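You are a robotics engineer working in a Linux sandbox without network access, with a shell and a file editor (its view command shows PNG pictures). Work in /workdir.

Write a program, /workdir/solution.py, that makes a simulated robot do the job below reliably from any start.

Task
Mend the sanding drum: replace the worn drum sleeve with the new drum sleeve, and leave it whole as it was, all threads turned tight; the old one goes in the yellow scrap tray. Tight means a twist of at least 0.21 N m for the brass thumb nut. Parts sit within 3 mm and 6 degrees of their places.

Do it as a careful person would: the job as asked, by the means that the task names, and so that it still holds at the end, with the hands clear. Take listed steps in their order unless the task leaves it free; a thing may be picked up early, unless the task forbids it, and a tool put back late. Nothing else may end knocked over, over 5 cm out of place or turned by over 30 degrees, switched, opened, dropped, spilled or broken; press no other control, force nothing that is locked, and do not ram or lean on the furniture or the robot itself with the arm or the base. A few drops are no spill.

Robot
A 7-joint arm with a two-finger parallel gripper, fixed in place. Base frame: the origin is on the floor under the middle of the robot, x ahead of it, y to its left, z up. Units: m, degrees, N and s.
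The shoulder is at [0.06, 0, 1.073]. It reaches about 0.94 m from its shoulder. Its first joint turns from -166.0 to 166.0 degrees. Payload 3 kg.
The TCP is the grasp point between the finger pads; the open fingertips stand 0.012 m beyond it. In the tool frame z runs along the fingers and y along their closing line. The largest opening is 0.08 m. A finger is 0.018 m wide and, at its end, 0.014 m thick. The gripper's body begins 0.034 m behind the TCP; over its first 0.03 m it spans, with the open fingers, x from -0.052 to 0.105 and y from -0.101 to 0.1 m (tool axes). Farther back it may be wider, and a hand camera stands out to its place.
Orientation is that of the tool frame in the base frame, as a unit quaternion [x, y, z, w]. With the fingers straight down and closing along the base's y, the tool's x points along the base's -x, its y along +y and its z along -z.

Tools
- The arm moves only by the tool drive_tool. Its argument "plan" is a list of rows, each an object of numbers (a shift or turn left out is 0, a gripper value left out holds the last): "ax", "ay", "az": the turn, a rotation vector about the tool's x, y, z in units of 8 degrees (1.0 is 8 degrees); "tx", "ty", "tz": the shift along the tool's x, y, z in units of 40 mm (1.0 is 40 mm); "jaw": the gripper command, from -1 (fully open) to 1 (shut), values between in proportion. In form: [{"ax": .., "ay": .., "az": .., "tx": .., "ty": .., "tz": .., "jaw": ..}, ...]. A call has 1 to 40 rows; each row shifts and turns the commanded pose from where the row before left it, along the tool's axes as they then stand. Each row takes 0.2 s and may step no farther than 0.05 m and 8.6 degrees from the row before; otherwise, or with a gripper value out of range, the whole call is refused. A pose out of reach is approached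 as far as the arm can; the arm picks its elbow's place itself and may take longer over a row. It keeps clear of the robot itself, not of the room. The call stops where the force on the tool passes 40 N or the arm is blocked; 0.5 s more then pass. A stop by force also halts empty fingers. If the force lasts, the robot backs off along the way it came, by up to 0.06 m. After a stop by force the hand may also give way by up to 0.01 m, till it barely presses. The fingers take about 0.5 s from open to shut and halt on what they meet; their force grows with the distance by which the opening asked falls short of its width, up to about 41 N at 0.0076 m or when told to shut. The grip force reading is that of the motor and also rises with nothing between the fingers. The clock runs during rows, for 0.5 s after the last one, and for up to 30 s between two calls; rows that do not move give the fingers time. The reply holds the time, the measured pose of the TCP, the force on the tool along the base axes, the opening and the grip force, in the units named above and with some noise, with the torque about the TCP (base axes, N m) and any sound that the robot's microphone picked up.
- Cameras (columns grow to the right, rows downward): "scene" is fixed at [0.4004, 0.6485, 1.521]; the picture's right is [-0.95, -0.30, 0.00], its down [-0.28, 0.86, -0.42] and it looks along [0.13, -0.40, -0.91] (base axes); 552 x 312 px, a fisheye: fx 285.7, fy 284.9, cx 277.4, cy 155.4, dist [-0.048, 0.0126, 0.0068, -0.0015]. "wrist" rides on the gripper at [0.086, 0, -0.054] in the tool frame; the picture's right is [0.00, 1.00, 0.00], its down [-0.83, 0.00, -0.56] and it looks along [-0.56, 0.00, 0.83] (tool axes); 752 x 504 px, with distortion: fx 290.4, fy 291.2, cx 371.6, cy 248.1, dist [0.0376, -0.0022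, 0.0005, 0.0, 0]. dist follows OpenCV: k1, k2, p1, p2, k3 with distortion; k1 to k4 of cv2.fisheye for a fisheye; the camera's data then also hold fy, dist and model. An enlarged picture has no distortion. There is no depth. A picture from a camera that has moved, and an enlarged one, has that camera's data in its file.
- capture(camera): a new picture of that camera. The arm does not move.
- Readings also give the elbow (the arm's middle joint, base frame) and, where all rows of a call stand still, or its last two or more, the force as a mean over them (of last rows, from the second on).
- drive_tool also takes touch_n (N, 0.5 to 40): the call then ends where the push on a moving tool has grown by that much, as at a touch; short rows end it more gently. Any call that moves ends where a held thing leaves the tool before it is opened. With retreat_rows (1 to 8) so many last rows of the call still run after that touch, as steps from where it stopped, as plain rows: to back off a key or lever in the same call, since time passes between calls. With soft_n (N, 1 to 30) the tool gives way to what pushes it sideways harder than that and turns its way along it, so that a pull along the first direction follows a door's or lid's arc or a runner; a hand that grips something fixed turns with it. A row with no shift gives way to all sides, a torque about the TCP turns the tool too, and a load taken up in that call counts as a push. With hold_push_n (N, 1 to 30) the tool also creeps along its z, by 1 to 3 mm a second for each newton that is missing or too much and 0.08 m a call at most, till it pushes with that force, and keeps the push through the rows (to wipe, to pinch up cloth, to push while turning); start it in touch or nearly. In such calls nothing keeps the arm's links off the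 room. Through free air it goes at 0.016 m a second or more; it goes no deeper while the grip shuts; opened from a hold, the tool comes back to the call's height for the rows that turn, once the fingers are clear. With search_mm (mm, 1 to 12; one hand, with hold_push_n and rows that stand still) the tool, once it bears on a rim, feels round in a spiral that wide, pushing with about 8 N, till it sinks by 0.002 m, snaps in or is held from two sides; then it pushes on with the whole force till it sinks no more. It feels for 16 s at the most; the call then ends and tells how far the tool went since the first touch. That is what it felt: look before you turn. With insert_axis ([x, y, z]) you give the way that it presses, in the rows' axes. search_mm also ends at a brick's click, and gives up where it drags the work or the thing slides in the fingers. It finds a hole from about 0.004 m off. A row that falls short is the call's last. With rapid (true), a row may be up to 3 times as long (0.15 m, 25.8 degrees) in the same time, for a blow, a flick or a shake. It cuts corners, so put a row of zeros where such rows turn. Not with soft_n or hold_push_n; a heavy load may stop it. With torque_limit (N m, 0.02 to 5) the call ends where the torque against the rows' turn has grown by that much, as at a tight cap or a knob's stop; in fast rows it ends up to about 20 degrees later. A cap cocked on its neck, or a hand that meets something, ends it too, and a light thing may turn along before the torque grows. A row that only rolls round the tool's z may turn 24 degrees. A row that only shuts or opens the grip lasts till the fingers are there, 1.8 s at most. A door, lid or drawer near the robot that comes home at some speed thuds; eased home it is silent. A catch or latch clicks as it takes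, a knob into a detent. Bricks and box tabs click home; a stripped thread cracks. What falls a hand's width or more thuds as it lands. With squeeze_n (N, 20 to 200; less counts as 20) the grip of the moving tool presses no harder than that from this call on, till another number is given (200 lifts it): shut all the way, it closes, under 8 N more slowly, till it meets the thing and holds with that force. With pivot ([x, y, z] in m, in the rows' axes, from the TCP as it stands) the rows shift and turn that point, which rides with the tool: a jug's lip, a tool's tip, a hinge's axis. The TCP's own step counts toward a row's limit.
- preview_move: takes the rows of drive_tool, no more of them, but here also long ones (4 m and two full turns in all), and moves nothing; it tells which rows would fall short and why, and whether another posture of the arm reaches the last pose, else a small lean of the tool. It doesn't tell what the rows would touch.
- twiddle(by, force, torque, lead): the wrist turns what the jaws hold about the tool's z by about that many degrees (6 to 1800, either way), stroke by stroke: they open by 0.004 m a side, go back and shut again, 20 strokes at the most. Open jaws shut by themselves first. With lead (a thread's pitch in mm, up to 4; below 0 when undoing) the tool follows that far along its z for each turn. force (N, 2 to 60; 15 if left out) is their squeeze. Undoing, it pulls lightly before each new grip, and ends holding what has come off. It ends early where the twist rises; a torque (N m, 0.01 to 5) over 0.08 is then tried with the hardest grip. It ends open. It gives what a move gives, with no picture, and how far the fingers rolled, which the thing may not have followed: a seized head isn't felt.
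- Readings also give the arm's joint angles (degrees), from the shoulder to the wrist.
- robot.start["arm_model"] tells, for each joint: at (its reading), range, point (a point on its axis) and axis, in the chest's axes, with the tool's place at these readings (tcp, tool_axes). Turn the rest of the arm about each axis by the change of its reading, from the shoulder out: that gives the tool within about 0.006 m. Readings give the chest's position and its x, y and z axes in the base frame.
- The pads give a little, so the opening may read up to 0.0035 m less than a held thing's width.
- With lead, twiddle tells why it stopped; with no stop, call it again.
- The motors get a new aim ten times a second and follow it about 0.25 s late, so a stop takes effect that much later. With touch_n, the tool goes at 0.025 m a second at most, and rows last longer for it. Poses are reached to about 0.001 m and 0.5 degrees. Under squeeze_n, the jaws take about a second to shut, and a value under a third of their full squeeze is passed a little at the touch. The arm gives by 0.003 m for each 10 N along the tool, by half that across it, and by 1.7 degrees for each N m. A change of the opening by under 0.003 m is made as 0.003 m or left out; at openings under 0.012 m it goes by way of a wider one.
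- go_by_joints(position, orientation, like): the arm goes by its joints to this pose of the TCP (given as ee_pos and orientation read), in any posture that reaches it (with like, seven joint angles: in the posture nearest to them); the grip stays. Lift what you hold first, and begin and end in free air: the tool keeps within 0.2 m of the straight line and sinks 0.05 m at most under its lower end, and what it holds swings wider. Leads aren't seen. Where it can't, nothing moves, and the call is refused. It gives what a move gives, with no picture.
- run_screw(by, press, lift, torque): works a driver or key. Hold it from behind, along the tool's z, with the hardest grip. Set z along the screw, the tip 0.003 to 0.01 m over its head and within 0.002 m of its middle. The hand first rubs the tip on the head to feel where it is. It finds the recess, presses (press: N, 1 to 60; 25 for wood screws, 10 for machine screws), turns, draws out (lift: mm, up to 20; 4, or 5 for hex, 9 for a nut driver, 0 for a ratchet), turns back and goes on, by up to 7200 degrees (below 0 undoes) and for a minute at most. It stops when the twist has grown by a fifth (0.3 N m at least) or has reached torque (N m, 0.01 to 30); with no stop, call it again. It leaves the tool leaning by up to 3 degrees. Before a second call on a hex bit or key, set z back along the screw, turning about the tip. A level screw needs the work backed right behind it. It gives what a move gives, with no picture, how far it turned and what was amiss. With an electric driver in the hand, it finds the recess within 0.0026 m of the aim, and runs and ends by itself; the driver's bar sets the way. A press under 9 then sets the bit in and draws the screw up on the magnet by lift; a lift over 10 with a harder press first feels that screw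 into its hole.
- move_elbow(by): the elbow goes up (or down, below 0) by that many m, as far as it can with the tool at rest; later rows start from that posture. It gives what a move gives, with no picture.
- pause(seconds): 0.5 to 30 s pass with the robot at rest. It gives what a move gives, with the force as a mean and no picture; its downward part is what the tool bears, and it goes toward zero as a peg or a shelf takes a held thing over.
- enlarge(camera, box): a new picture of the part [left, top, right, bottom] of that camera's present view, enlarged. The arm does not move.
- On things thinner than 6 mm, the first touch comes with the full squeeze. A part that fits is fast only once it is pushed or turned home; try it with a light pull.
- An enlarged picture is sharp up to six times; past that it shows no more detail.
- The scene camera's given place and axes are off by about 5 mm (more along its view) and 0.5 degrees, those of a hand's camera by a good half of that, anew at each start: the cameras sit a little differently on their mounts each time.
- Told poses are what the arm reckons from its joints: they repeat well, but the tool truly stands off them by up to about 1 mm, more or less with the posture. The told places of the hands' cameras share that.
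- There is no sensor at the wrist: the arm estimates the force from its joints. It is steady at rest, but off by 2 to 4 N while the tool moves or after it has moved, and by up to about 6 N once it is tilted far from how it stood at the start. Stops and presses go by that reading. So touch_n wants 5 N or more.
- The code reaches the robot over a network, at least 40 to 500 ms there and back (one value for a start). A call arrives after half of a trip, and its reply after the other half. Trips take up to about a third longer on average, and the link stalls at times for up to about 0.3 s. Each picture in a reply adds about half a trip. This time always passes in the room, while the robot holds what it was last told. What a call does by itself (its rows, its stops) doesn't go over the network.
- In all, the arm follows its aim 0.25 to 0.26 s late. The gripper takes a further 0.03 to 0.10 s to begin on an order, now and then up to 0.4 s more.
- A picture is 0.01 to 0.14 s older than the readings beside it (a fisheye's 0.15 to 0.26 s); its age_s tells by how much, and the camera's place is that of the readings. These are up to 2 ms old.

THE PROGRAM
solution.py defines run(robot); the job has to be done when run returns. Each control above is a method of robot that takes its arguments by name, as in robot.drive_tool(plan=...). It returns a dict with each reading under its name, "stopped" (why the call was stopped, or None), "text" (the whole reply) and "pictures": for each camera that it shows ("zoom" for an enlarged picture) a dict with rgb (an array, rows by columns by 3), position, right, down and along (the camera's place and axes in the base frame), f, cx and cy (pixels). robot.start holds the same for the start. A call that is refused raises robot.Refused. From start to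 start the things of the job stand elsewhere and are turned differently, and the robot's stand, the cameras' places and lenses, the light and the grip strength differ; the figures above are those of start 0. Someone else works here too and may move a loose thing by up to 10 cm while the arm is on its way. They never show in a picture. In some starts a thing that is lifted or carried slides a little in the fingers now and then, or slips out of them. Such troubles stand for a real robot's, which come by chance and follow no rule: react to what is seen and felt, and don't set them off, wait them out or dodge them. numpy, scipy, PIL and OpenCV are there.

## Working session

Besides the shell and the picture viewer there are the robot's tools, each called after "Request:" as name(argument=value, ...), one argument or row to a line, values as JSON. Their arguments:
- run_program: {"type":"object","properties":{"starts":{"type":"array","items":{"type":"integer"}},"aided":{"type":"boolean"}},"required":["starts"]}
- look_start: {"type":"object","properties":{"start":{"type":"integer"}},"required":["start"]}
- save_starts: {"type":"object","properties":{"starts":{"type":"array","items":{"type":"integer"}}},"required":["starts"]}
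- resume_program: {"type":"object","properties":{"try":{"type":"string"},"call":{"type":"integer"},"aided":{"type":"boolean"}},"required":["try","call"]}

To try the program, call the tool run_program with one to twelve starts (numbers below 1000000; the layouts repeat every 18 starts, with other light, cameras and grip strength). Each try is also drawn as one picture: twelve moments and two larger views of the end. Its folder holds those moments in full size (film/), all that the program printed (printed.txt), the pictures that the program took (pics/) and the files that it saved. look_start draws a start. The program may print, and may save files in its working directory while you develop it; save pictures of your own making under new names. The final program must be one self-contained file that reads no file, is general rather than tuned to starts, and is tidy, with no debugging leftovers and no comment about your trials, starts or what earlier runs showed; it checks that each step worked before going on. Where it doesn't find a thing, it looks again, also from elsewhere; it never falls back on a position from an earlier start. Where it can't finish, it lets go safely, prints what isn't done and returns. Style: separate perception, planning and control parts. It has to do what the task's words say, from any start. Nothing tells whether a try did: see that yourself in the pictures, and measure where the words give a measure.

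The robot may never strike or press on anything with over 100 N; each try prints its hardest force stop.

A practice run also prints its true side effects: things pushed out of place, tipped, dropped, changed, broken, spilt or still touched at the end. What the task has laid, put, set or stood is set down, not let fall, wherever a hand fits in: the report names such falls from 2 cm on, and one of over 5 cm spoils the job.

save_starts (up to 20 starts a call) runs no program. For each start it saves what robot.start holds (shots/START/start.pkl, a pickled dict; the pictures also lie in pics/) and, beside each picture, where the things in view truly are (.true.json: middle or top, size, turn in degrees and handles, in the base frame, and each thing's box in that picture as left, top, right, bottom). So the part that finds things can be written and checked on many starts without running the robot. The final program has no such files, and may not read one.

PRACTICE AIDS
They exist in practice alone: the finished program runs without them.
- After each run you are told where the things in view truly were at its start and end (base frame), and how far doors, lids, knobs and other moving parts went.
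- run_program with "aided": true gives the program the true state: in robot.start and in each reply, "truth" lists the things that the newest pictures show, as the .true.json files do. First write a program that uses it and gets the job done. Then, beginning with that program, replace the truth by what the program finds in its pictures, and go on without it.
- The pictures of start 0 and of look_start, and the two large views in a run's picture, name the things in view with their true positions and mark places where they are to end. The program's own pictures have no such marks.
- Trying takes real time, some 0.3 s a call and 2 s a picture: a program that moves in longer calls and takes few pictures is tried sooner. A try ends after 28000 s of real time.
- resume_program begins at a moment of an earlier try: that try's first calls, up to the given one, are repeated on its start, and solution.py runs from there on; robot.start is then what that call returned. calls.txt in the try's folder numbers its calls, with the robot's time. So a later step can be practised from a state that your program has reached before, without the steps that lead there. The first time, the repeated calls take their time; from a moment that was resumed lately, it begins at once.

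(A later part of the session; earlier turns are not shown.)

```bash
cd /workdir && ls && ls dev && wc -l dev/main.py && sed -n 1,620p dev/main.py
```

```text
dev
pics
runs
shots
solution.py
start0
work
a.py
build.sh
cal1.py
cal2.py
cal3.py
cal4.py
cal5.py
drift.py
drift2.py
drop.py
e1.py
e10.py
e11.py
e2.py
e3.py
e4.py
e5.py
e6.py
e7.py
e8.py
e9.py
lib0.py
lib1.py
main.py
main_new.py
main_v1.py
main_v24.py
main_v27.py
mont.py
off.py
sl.sh
t1.py
t2.py
t_col.py
t_con.py
t_con2.py
t_det.py
t_det2.py
t_det3.py
t_detect.py
t_dims.py
t_dims2.py
t_grip.py
t_nut.py
t_nut2.py
t_off.py
t_reg.py
t_sl.py
t_way.py
vis.py
wrap.py
x1.py
x2.py
x3.py
x4.py
x5.py
x6.py
1841 dev/main.py
"""Replace the sleeve of a sanding drum.

The nut and the washer come off and are parked, the worn sleeve goes in the scrap
tray, and the new sleeve, the washer and the nut go back on; the nut is turned tight.

Sections: models, perception, planning, control, and the skills and the job built on them.
Lengths are in m, angles in degrees, forces in N and torques in N m.
"""
from contextlib import suppress
from dataclasses import dataclass, replace
from itertools import chain

import cv2
import numpy as np
from scipy.ndimage import gaussian_filter1d
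from scipy.optimize import least_squares
from scipy.spatial.transform import Rotation as Rot


class Trouble(Exception):
    """A step did not work; it may be tried again."""


class Missing(Trouble):
    """A thing was looked for from everywhere, in vain."""


# ======================================================================== models

UP = np.array([0.0, 0.0, 1.0])


def wrap(angle, period=360.0):
    return (angle + period / 2) % period - period / 2


def direction(yaw):
    return np.array([np.cos(np.radians(yaw)), np.sin(np.radians(yaw)), 0.0])


def bearing(vector):
    return float(np.degrees(np.arctan2(vector[1], vector[0])))


def angle_between(a, b):
    return float(np.degrees(np.arctan2(np.linalg.norm(np.cross(a, b)), a @ b)))


def apart(a, b):
    """Horizontal distance of two points."""
    return float(np.linalg.norm(a[:2] - b[:2]))


@dataclass(frozen=True)
class Pose:
    p: np.ndarray
    R: Rot

    def __mul__(self, other):
        return Pose(self.apply(other.p), self.R * other.R)

    def inv(self):
        return Pose(-self.R.inv().apply(self.p), self.R.inv())

    def apply(self, points):
        return points @ self.R.as_matrix().T + self.p

    def local(self, points):
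        return (points - self.p) @ self.R.as_matrix()

    def shifted(self, shift):
        return Pose(self.p + shift, self.R)

    def at_height(self, z):
        return self.shifted((z - self.p[2]) * UP)

    def turned(self, angle):
        """Turned on the spot about the vertical."""
        return Pose(self.p, Rot.from_euler('z', angle, degrees=True) * self.R)

    def swung(self, turn, about):
        """Turned by a rotation about a point, both in the base frame."""
        return Pose(about + turn.apply(self.p - about), turn * self.R)

    def nudged(self, change):
        """Changed by a shift and a rotation vector (radians) about the pose's own axes."""
        return Pose(self.p + change[:3], self.R * Rot.from_rotvec(change[3:]))

    @property
    def axis(self):
        return self.R.apply(UP)

    @property
    def yaw(self):
        return bearing(self.R.apply([0.0, 1.0, 0.0])) - 90.0

    @property
    def tilt(self):
        return angle_between(self.axis, UP)


def upright(position, yaw=0.0):
    return Pose(np.array(position, float), Rot.from_euler('z', yaw, degrees=True))


def shortest_turn(start, goal):
    return Rot.align_vectors([goal], [start])[0]


@dataclass(frozen=True)
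class Prism:
    """A round, many-sided or rectangular section of a thing, along the thing's z."""
    radius: float          # to the flats, if it has any
    low: float
    high: float
    bore: float = 0.0
    sides: int = 0         # 0 is round
    stretch: float = 1.0   # length along x over width along y
    foot: bool = True      # whether its lower edge shows

    def raised(self, by):
        return replace(self, low=self.low + by, high=self.high + by)


@dataclass(frozen=True)
class Part:
    """A loose part; its origin is the middle of its underside."""
    name: str
    shape: tuple           # prisms, its main body first
    seat: float            # height of its place on the drum, over the drum's underside
    hold: float            # height of the TCP over its underside when it is gripped
    squeeze: float
    leans: tuple           # how far the hand may lean either way while it stands the part on the bench
    redness: tuple = (-99, 99)
    yellowness: tuple = (-99, 99)
    give: float = 0.0      # how far its wall yields to a finger

    @property
    def body(self):
        return self.shape[0]

    @property
    def height(self):
        return self.body.high

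    @property
    def width(self):
        return 2 * self.body.radius

    @property
    def tall(self):
        return self.height > self.width

    @property
    def reversible(self):
        return len(self.shape) == 1

    @property
    def squeezed_shape(self):
        """Its shape with fingers pressing along its y."""
        body = self.body
        oval = (body.radius + self.give) / (body.radius - self.give)
        return (replace(body, radius=body.radius - self.give, bore=body.bore - self.give, stretch=oval),) + self.shape[1:]

    def middle(self, pose):
        return pose.apply(self.height / 2 * UP)

    def lowest(self, pose):
        upward = abs(pose.axis[2])
        return self.middle(pose)[2] - self.height / 2 * upward - self.body.radius * np.sqrt(max(1 - upward ** 2, 0))

    def highest(self, pose):
        return 2 * self.middle(pose)[2] - self.lowest(pose)

    def flipped(self, pose):
        """Turned over, with its main body in the same place."""
        return pose * Pose((self.body.low + self.body.high) * UP, Rot.from_euler('y', 180, degrees=True))

    def resting(self, spot, turn):
        """Its pose when it is turned so and rests on the ground at a spot."""
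        pose = Pose(np.zeros(3), turn)
        return pose.shifted(spot - np.append(self.middle(pose)[:2], self.lowest(pose)))

    def stood_up(self, pose):
        return pose.swung(shortest_turn(pose.axis, UP), self.middle(pose))


HARD, GENTLE = 200, 20
NUT_HEAD = Prism(0.01593, 0.0032, 0.016, bore=0.00525, sides=12)
NUT_COLLAR = Prism(0.011, 0.0, 0.0032, bore=0.00525)
SLEEVE = Prism(0.0271, 0.0, 0.074, bore=0.0251)
NUT = Part('nut', (NUT_HEAD, NUT_COLLAR), 0.115, 0.0145, HARD, (-50, 32), yellowness=(18, 99))
WASHER = Part('washer', (Prism(0.02742, 0.0, 0.009, bore=0.0055),), 0.106, 0.0135, HARD, (-50, 32), redness=(-12, 10), yellowness=(-9, 30))
WORN = Part('worn sleeve', (SLEEVE,), 0.031, 0.069, GENTLE, (-50, 50), redness=(-6, 12), yellowness=(-6, 26))
NEW = Part('new sleeve', (SLEEVE,), 0.031, 0.069, GENTLE, (-50, 50), redness=(13, 99), give=0.0003)

BASE = Prism(0.060, 0.0, 0.016, sides=4, foot=False)
FLANGE = Prism(0.0275, 0.027, 0.031, foot=False)
CORE = Prism(0.0245, 0.031, 0.1035)
SPINDLE = Prism(0.0048, 0.1055, 0.1275)
DRUM = (BASE, FLANGE, CORE, SPINDLE)
CAP = (WASHER.body.raised(WASHER.seat), replace(NUT_HEAD.raised(NUT.seat), foot=False))
WHOLE_DRUM = (BASE, SLEEVE.raised(WORN.seat)) + CAP
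SPINDLE_TOP = 0.129
THREAD_START = 0.124       # where the nut rests before it has taken the thread
PITCH = 0.0015

TRAY = Prism(0.060, 0.0, 0.035, sides=4, stretch=1.25, foot=False)
TRAY_FLOOR = 0.004
BENCH = Prism(2.0, -0.05, 0.0, sides=4)
BOARD = Prism(0.10, 0.0, 0.017, sides=4, stretch=3.1)
LEAFLET = (Prism(0.20, 0.0, 0.08, sides=4, stretch=2), Prism(0.12, 0.0, 0.20, sides=4, stretch=3))
LEAFLET_BEHIND = 0.37      # from the middle of the board to that of the room which the leaflet takes up

FINGERTIP = 0.012          # beyond the TCP
FINGER_HALF = 0.009
WIDE_OPEN = 0.08


class Scene:
    """What is known of where things are."""

    def __init__(self):
        self.drum = None
        self.home = None       # where the drum is to stay
        self.board = None      # on the bench, its y pointing away from the robot
        self.tray = None
        self.where = {}        # poses of the parts that are neither held nor lost
        self.last_seen = {}
        self.held = None
        self.grasp = None      # the held part's pose in the tool frame

    def over_drum(self, height):
        return self.drum.p + height * UP

    def seat(self, part):
        return self.drum.shifted(part.seat * UP)

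    def on_spindle(self, part):
        pose = self.where.get(part)
        return pose is not None and apart(part.middle(pose), self.drum.p) < 0.008 and pose.tilt < 20

    def in_tray(self, part):
        if part not in self.where:
            return False
        middle = self.tray.local(part.middle(self.where[part]))
        return bool((np.abs(middle) < [TRAY.radius * TRAY.stretch - 0.02, TRAY.radius - 0.02, 0.048]).all())

    def things(self, but=None):
        """(shape, pose) of the parts that stand about or sit on the drum."""
        return [(part.shape, pose) for part, pose in self.where.items() if part is not but]

    def obstacles(self, but=None):
        leaflet = self.board * upright([0, LEAFLET_BEHIND, 0])
        fixed = [(DRUM, self.drum), ((BENCH, BOARD), self.board), (LEAFLET, leaflet)]
        return self.things(but) + fixed + ([((TRAY,), self.tray)] if self.tray else [])

    def cover(self, view, but=None):
        """What may hide something in a picture: the other parts, and, if it is a part, the drum."""
        in_hand = [(self.held.shape, view.tool * self.grasp)] if self.held else []
        return self.things(but) + in_hand + ([((CORE,), self.drum)] if but else [])

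    def places(self, part):
        """Spots where a loose part might rest: on the drum, the board and the bench."""
        spots = [self.over_drum(z) for z in np.arange(part.seat, SPINDLE_TOP + 0.01, 0.018)]
        for x in np.arange(-0.45, 0.451, 0.05):
            for y in np.arange(-0.45, 0.201, 0.05):
                on_board = abs(x) < BOARD.radius * BOARD.stretch and abs(y) < BOARD.radius + 0.001
                on_base = max(abs(x), abs(y)) < BASE.radius
                spots.append(self.board.apply(np.array([x, y, BOARD.high * on_board + BASE.high * on_base])))
        return np.array(spots)

    def plausible(self, part, pose, slack=0.005):
        """Whether something would bear the part at this pose, and nothing else is there."""
        middle, lowest = part.middle(pose), part.lowest(pose) - self.drum.p[2]
        off_axis = apart(middle, self.drum.p)
        if off_axis < 0.03:
            return part.seat - slack < lowest < SPINDLE_TOP + slack
        taken = any(np.linalg.norm(other.middle(p) - middle) < 0.02 for other, p in self.where.items())
        return not taken and -BOARD.high - slack < lowest < (BASE.high if off_axis < 0.1 else TRAY_FLOOR) + slack

    def move_drum(self, pose, keep=None):
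        """Note a new pose of the drum, and move the parts on it along."""
        for part in [part for part in self.where if self.on_spindle(part) and part is not keep]:
            self.where[part] = pose * self.drum.inv() * self.where[part]
        if apart(pose.p, self.drum.p) > 0.015:
            self.home = pose.p
        self.drum = pose

    def lose(self, part):
        if part in self.where:
            self.last_seen[part] = self.where.pop(part).p


# ==================================================================== perception

@dataclass(frozen=True)
class Rig:
    """How the told pose of the hand camera relates to the tool and to the camera itself."""
    told_in_tool: Pose
    camera_in_tool: Pose
    offset: np.ndarray     # of the told pose, in the base frame

    def tool(self, told):
        return told.shifted(-self.offset) * self.told_in_tool.inv()

    def camera(self, tool):
        return tool * self.camera_in_tool


class View:
    """A picture of the hand camera, with the camera's corrected pose."""

    def __init__(self, picture, rig, opening):
        self.rgb = picture['rgb']
        smooth = cv2.GaussianBlur(self.rgb.astype(np.float32) / 255, (0, 0), 0.8)
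        self.lab = cv2.cvtColor(smooth, cv2.COLOR_RGB2Lab)
        self.f = np.array([picture['f'], picture.get('fy', picture['f'])], float)
        self.centre = np.array([picture['cx'], picture['cy']], float)
        self.dist = np.array(picture.get('dist', np.zeros(5)), float)
        self.told = told_camera(picture)
        self.tool = rig.tool(self.told)
        self.camera = rig.camera(self.tool)
        self.opening = opening
        self.fields = {}

    def project(self, points, camera=None):
        q = (camera or self.camera).local(points)
        xy = q[..., :2] / np.maximum(q[..., 2:], 1e-3)
        r2 = np.minimum((xy ** 2).sum(-1, keepdims=True), 4.0)
        return xy * (1 + r2 * (self.dist[0] + r2 * self.dist[1])) * self.f + self.centre

    def on_level(self, pixels, z):
        """Where the pixels' rays meet the height z; None if one of them does not."""
        seen = (pixels - self.centre) / self.f
        xy = seen
        for _ in range(4):
            r2 = (xy ** 2).sum(-1, keepdims=True)
            xy = seen / (1 + r2 * (self.dist[0] + r2 * self.dist[1]))
        rays = self.camera.R.apply(np.column_stack([xy, np.ones(len(xy))]))
        if rays[:, 2].max() > -0.15:
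            return None
        return self.camera.p + rays * ((z - self.camera.p[2]) / rays[:, 2:])

    def shows(self, points):
        """Which points lie in the picture and not behind a finger."""
        px = self.project(points)
        shown = ((px > 3) & (px < np.array(self.rgb.shape[1::-1]) - 4)).all(-1)
        eye, local = self.tool.local(self.camera.p), self.tool.local(points)
        for x in (0.010, 0.0, -0.010):
            along = (x - eye[0]) / np.minimum(local[..., :1] - eye[0], -1e-6)
            q = eye + along * (local - eye)
            out = np.abs(q[..., 1]) - self.opening / 2
            finger = (q[..., 2] < FINGERTIP + 0.001) & (out > 0) & (out < 0.016 - 1.2 * np.minimum(q[..., 2], 0))
            shown &= ~(finger & (along[..., 0] < 1))
        return shown

    def edge_field(self, blur):
        """Edge directions as doubled angles, weighted so that all clear edges count alike."""
        blur = round(max(blur, 0.5), 1)
        if blur not in self.fields:
            self.fields[blur] = cv2.GaussianBlur(edge_directions(self.lab), (0, 0), blur)
        return self.fields[blur]


def told_camera(picture):
    axes = np.column_stack([picture['right'], picture['down'], picture['along']])
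    return Pose(np.array(picture['position'], float), Rot.from_matrix(axes))


def sample(image, pixels):
    pixels = pixels.astype(np.float32)
    return cv2.remap(image, pixels[..., 0], pixels[..., 1], cv2.INTER_LINEAR, borderMode=cv2.BORDER_REPLICATE)


def edge_directions(lab):
    lab = cv2.GaussianBlur(lab, (0, 0), 0.7)
    gx, gy = cv2.Sobel(lab, -1, 1, 0, scale=0.125), cv2.Sobel(lab, -1, 0, 1, scale=0.125)
    xx, xy, yy = (gx * gx).sum(2), (gx * gy).sum(2), (gy * gy).sum(2)
    return np.dstack([xx - yy, 2 * xy]) / (xx + yy + 1.0)[..., None]


def doubled(normals):
    return np.column_stack([normals[:, 0] ** 2 - normals[:, 1] ** 2, 2 * normals[:, 0] * normals[:, 1]])


def rim(radius, z, sides=0, stretch=1.0):
    """Points on a level outline, with their tangents."""
    count = int(np.clip(radius / 0.00035, 24, 84))
    each = count // sides if sides else 1
    angles = np.repeat(np.linspace(0, 2 * np.pi, sides or count, endpoint=False), each)
    out = np.column_stack([np.cos(angles), np.sin(angles), 0 * angles])
    tangents = np.cross(UP, out)
    points = out * radius
    if sides:
        points += tangents * np.tile(np.linspace(-0.8, 0.8, each), sides)[:, None] * radius * np.tan(np.pi / sides)
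    return points * [stretch, 1, 1] + z * UP, tangents


def prism_edges(prism, eye):
    """The edges of a prism that face an eye in the prism's own frame."""
    edges = []
    for z, faces_eye, shown in ((prism.high, eye[2] > prism.high, True), (prism.low, eye[2] < prism.low, prism.foot)):
        points, tangents = rim(prism.radius, z, prism.sides, prism.stretch)
        front = ((eye - points) * np.cross(tangents, UP)).sum(1) > 0.1 * np.linalg.norm(eye - points, axis=1)
        if faces_eye and prism.bore:
            edges.append(rim(prism.bore, z, 0, prism.stretch))
        if shown:
            edges.append((points[front | faces_eye], tangents[front | faces_eye]))
    if prism.sides != 4 and np.hypot(*eye[:2]) > 1.2 * prism.radius:
        count = prism.sides or 120
        angles = (np.arange(count) + 0.5) * 2 * np.pi / count
        corners = np.column_stack([np.cos(angles) * prism.stretch, np.sin(angles), 0 * angles])
        corners *= prism.radius / np.cos(np.pi / count)
        aside = np.cross(eye, corners)[:, 2] / ((eye - corners)[:, :2] @ eye[:2])
        heights = np.linspace(prism.low, prism.high, int((prism.high - prism.low) / 0.003) + 3)[1:-1, None]
        for flank in corners[[aside.argmin(), aside.argmax()]]:
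            edges.append((flank + heights * UP, np.tile(UP, (len(heights), 1))))
    return np.vstack([e[0] for e in edges]), np.vstack([e[1] for e in edges])


def hidden_by(prism, points, eye, margin):
    """Which points the prism, taken as round and solid, hides from the eye."""
    sight = eye - points
    rise = np.where(np.abs(sight[:, 2]) < 1e-6, 1e-6, sight[:, 2])
    first, last = np.sort([(prism.low + 3e-4 - points[:, 2]) / rise, (prism.high - 3e-4 - points[:, 2]) / rise], axis=0)
    first, last = np.maximum(first, 0), np.minimum(last, 1)
    nearest = -(points[:, :2] * sight[:, :2]).sum(1) / np.maximum((sight[:, :2] ** 2).sum(1), 1e-12)
    closest = points[:, :2] + np.clip(nearest, first, last)[:, None] * sight[:, :2]
    return (first < last) & (np.linalg.norm(closest, axis=1) < prism.radius + margin)


def in_sight(view, points, cover):
    """Which points the picture shows. cover: (shape, pose) pairs of what may hide them."""
    seen = view.shows(points)
    for shape, pose in cover:
        for prism in shape:
            seen &= ~hidden_by(prism, pose.local(points), pose.local(view.camera.p), 1e-3)
    return seen


def outline(view, shape, pose, cover=()):
    """Visible edge points and tangents of a shape, in its own frame."""
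    eye = pose.local(view.camera.p)
    all_points, all_tangents = [], []
    for prism in shape:
        points, tangents = prism_edges(prism, eye)
        seen = in_sight(view, pose.apply(points), cover)
        for other in shape:
            if other is not prism:
                seen &= ~hidden_by(other, points, eye, 3e-4)
        all_points.append(points[seen])
        all_tangents.append(tangents[seen])
    return np.vstack(all_points), np.vstack(all_tangents)


def in_picture(view, pose, points, tangents):
    """Pixels, and normals in the picture, of edge points."""
    px = view.project(pose.apply(points))
    along = view.project(pose.apply(points + 1e-4 * tangents)) - px
    along /= np.maximum(np.linalg.norm(along, axis=1, keepdims=True), 1e-9)
    return px, along[:, ::-1] * [1, -1]


def nearest_edges(view, px, normals, reach):
    """For each pixel the best edge along its normal: its offset and its strength."""
    steps = np.arange(-reach - 3, reach + 3.01, 0.5)
    lines = px[:, None] + steps[:, None] * normals[:, None]
    along = (normals[:, ::-1] * [1, -1])[:, None]
    profile = np.mean([sample(view.lab, lines + k * along) for k in range(-2, 3)], axis=0)
    slope = 2 * np.linalg.norm(gaussian_filter1d(profile, 1.2, axis=1, order=1), axis=2)
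    before, here, after, steps = slope[:, :-2], slope[:, 1:-1], slope[:, 2:], steps[1:-1]
    peak = (here >= before) & (here > after) & (np.abs(steps) <= reach)
    merit = peak * np.sqrt(here) * np.exp(-(steps / reach) ** 2)
    best = (np.arange(len(px)), merit.argmax(1))
    bend = np.minimum(before[best] - 2 * here[best] + after[best], -1e-9)
    found = peak[best]
    return found * (steps[best[1]] + 0.25 * (before[best] - after[best]) / bend), found * here[best]


def by_length(px):
    """Weights that sum to 1, by which edge points that crowd together in a picture count as one."""
    _, cell, count = np.unique((px // 4) @ [1, 4096], return_inverse=True, return_counts=True)
    return 1 / (count[cell] * len(count))


def support(view, pose, points, tangents):
    """The share of some edge points that the picture bears out: about 0 by chance, 1 at best."""
    px, normals = in_picture(view, pose, points, tangents)
    allowed = max(1.3, 0.0003 * view.f[0] / np.linalg.norm(pose.apply(points.mean(0)) - view.camera.p))
    offset, strength = nearest_edges(view, px, normals, np.ceil(2 * allowed))
    aligned = (sample(view.edge_field(0.5), (px + offset[:, None] * normals)[None])[0] * doubled(normals)).sum(1)
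    return float(by_length(px) @ ((strength > 0.5) & (np.abs(offset) < allowed) & (aligned > 0.15)))


def agreement(view, shape, pose, cover=()):
    """How well the picture bears out the shape at this pose."""
    points, tangents = outline(view, shape, pose, cover)
    return support(view, pose, points, tangents) if len(points) >= 30 else 0.0


def sweep(view, shape, pose, span, rise=0.0, cover=()):
    """The best of all shifts of a shape within span sideways and rise up or down, and its score."""
    points, tangents = outline(view, shape, pose, cover)
    if len(points) < 30:
        return pose, 0.0
    shares = np.cumsum(by_length(view.project(pose.apply(points))))
    pick = np.searchsorted(shares, np.linspace(0.005, 0.995, 100))
    px, normals = in_picture(view, pose, points[pick], tangents[pick])
    world = pose.apply(points[pick])
    ray = world.mean(0) - view.camera.p
    pixel = np.linalg.norm(ray) / view.f[0]
    step = max(2.5 * pixel, span / 20)
    size = np.linalg.norm(px - px.mean(0), axis=1).mean()
    levels = int(np.ceil(rise * size * pixel / (step * max(abs(ray[2]), 0.02))))
    side = np.arange(-np.ceil(span / step), np.ceil(span / step) + 1) * step
    grid = np.stack(np.meshgrid(side, side, [0.0]), -1).reshape(-1, 3)
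    field, wanted = view.edge_field(0.6 * step / pixel), doubled(normals) / len(pick)
    best_score, best_shift = -np.inf, None
    for dz in np.linspace(-rise, rise, 2 * levels + 1):
        shifts = grid + ray * dz / min(ray[2], -0.02)
        scores = (sample(field, view.project(world + shifts[:, None])) * wanted).sum((1, 2))
        if scores.max() > best_score:
            best_score, best_shift = scores.max(), shifts[scores.argmax()]
    return pose.shifted(best_shift), best_score


LEVEL, SHIFT, TILT, SPIN = (0, 1), (0, 1, 2), (3, 4), (5,)


def refine(view, shape, pose, free, cover=(), reaches=(8, 5, 3, 2, 2)):
    """Pull the shape's outline onto the picture's edges, changing only the free coordinates."""
    spread = np.eye(6)[:, list(free)] * np.array([0.001] * 3 + [0.03] * 3)[:, None]
    for reach in reaches:
        points, tangents = outline(view, shape, pose, cover)
        if len(points) < 30:
            break
        px, normals = in_picture(view, pose, points, tangents)
        offset, strength = nearest_edges(view, px, normals, reach)
        weight = np.clip(strength / 3, 0, 1)

        def misfit(x):
            moved = view.project(pose.nudged(spread @ x).apply(points)) - px
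            return np.append(((moved * normals).sum(1) - offset) * weight, 0.1 * x)

        solved = least_squares(misfit, np.zeros(len(free)), loss='cauchy', f_scale=reach / 4, max_nfev=10)
        pose = pose.nudged(spread @ solved.x)
    return pose


def fit(view, shape, guesses, free, span, rise=0.0, cover=(), least=0.6):
    """The shape's pose near one of the guesses, or None if the picture does not show it there."""
    best_score, best = least, None
    for guess in guesses:
        pose = refine(view, shape, sweep(view, shape, guess, span, rise, cover)[0], free, cover)
        score = agreement(view, shape, pose, cover)
        if score > best_score:
            best_score, best = score, pose
        if score > 0.88:
            break
    return best


def fit_drum(view, guess, cover):
    return fit(view, DRUM, [guess.turned(angle) for angle in (0, 5, -5, 11, -11)], LEVEL + SPIN, 0.006, 0, cover, least=0.5)


def surface_colours(view, part, pose, cover):
    """Colours on the wall and the end of a part that face the camera."""
    body, eye = part.body, pose.local(view.camera.p)
    wall = np.vstack([rim(body.radius, z)[0] for z in np.linspace(body.low, body.high, 5)[1:-1]])
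    wall = wall[((eye - wall) * wall)[:, :2].sum(1) > 0.2 * body.radius * np.linalg.norm(eye - wall, axis=1)]
    end = rim((body.radius + body.bore) / 2, part.height * (eye[2] > 0))[0]
    points = pose.apply(np.vstack([wall, end]))
    return sample(view.lab, view.project(points)[None])[0][in_sight(view, points, cover)]


def has_colour(view, part, pose, cover=()):
    colours = surface_colours(view, part, pose, cover)
    if not len(colours):
        return False
    _, red, yellow = np.percentile(colours, 60, axis=0)
    return part.redness[0] < red < part.redness[1] and part.yellowness[0] < yellow < part.yellowness[1]


def stands_out(view, part, pose, cover):
    """Whether the part's colour differs from that of all its surroundings."""
    px = view.project(pose.apply(np.vstack([rim(part.body.radius, z)[0] for z in (0, part.height)])))
    ways = np.array([direction(angle)[:2] for angle in range(0, 360, 8)])
    round_it = sample(view.lab, (px[(px @ ways.T).argmax(0)] + 5 * ways)[None])[0]
    own = np.median(surface_colours(view, part, pose, cover), axis=0)
    return np.mean(np.linalg.norm((round_it - own) * [0.3, 1, 1], axis=1) > 8) > 0.97


def right_way_up(view, part, pose, cover=()):
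    """The pose, or the same turned over: the outline is nearly the same, but the hole's mouth is elsewhere."""
    def evidence(way):
        mouth = rim(part.body.bore, part.height * (way.local(view.camera.p)[2] > 0))
        return support(view, way, *mouth) + agreement(view, part.shape, way, cover)

    other = part.flipped(pose)
    return other if evidence(other) > evidence(pose) + 0.3 else pose


def fit_part(view, part, guess, span, rise, cover=(), tips=None, held=False):
    """A part near its expected pose, or None. With tips it may be tipped, and these angles are tried too."""
    shape = part.squeezed_shape if held else part.shape
    free = SHIFT + (SPIN if part.body.sides else ()) + (() if tips is None else TILT)
    guesses = [guess] + ([guess.nudged(np.radians([0, 0, 0, 0, 0, 15]))] if part.body.sides else [])
    for tip in tips or ():
        for axis in np.vstack([np.eye(3)[:2], -np.eye(3)[:2]]):
            guesses.append(guess.swung(Rot.from_rotvec(guess.R.apply(axis) * tip, degrees=True), part.middle(guess)))
    pose = fit(view, shape, guesses, free, span, rise, cover)
    if pose is None or not has_colour(view, part, pose, cover):
        return None
    return pose if part.reversible else right_way_up(view, part, pose, cover)


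def recognise(views, part, guess, covers):
    """The pose of a part that lies anyhow near a guess, if close pictures from two sides agree on it."""
```

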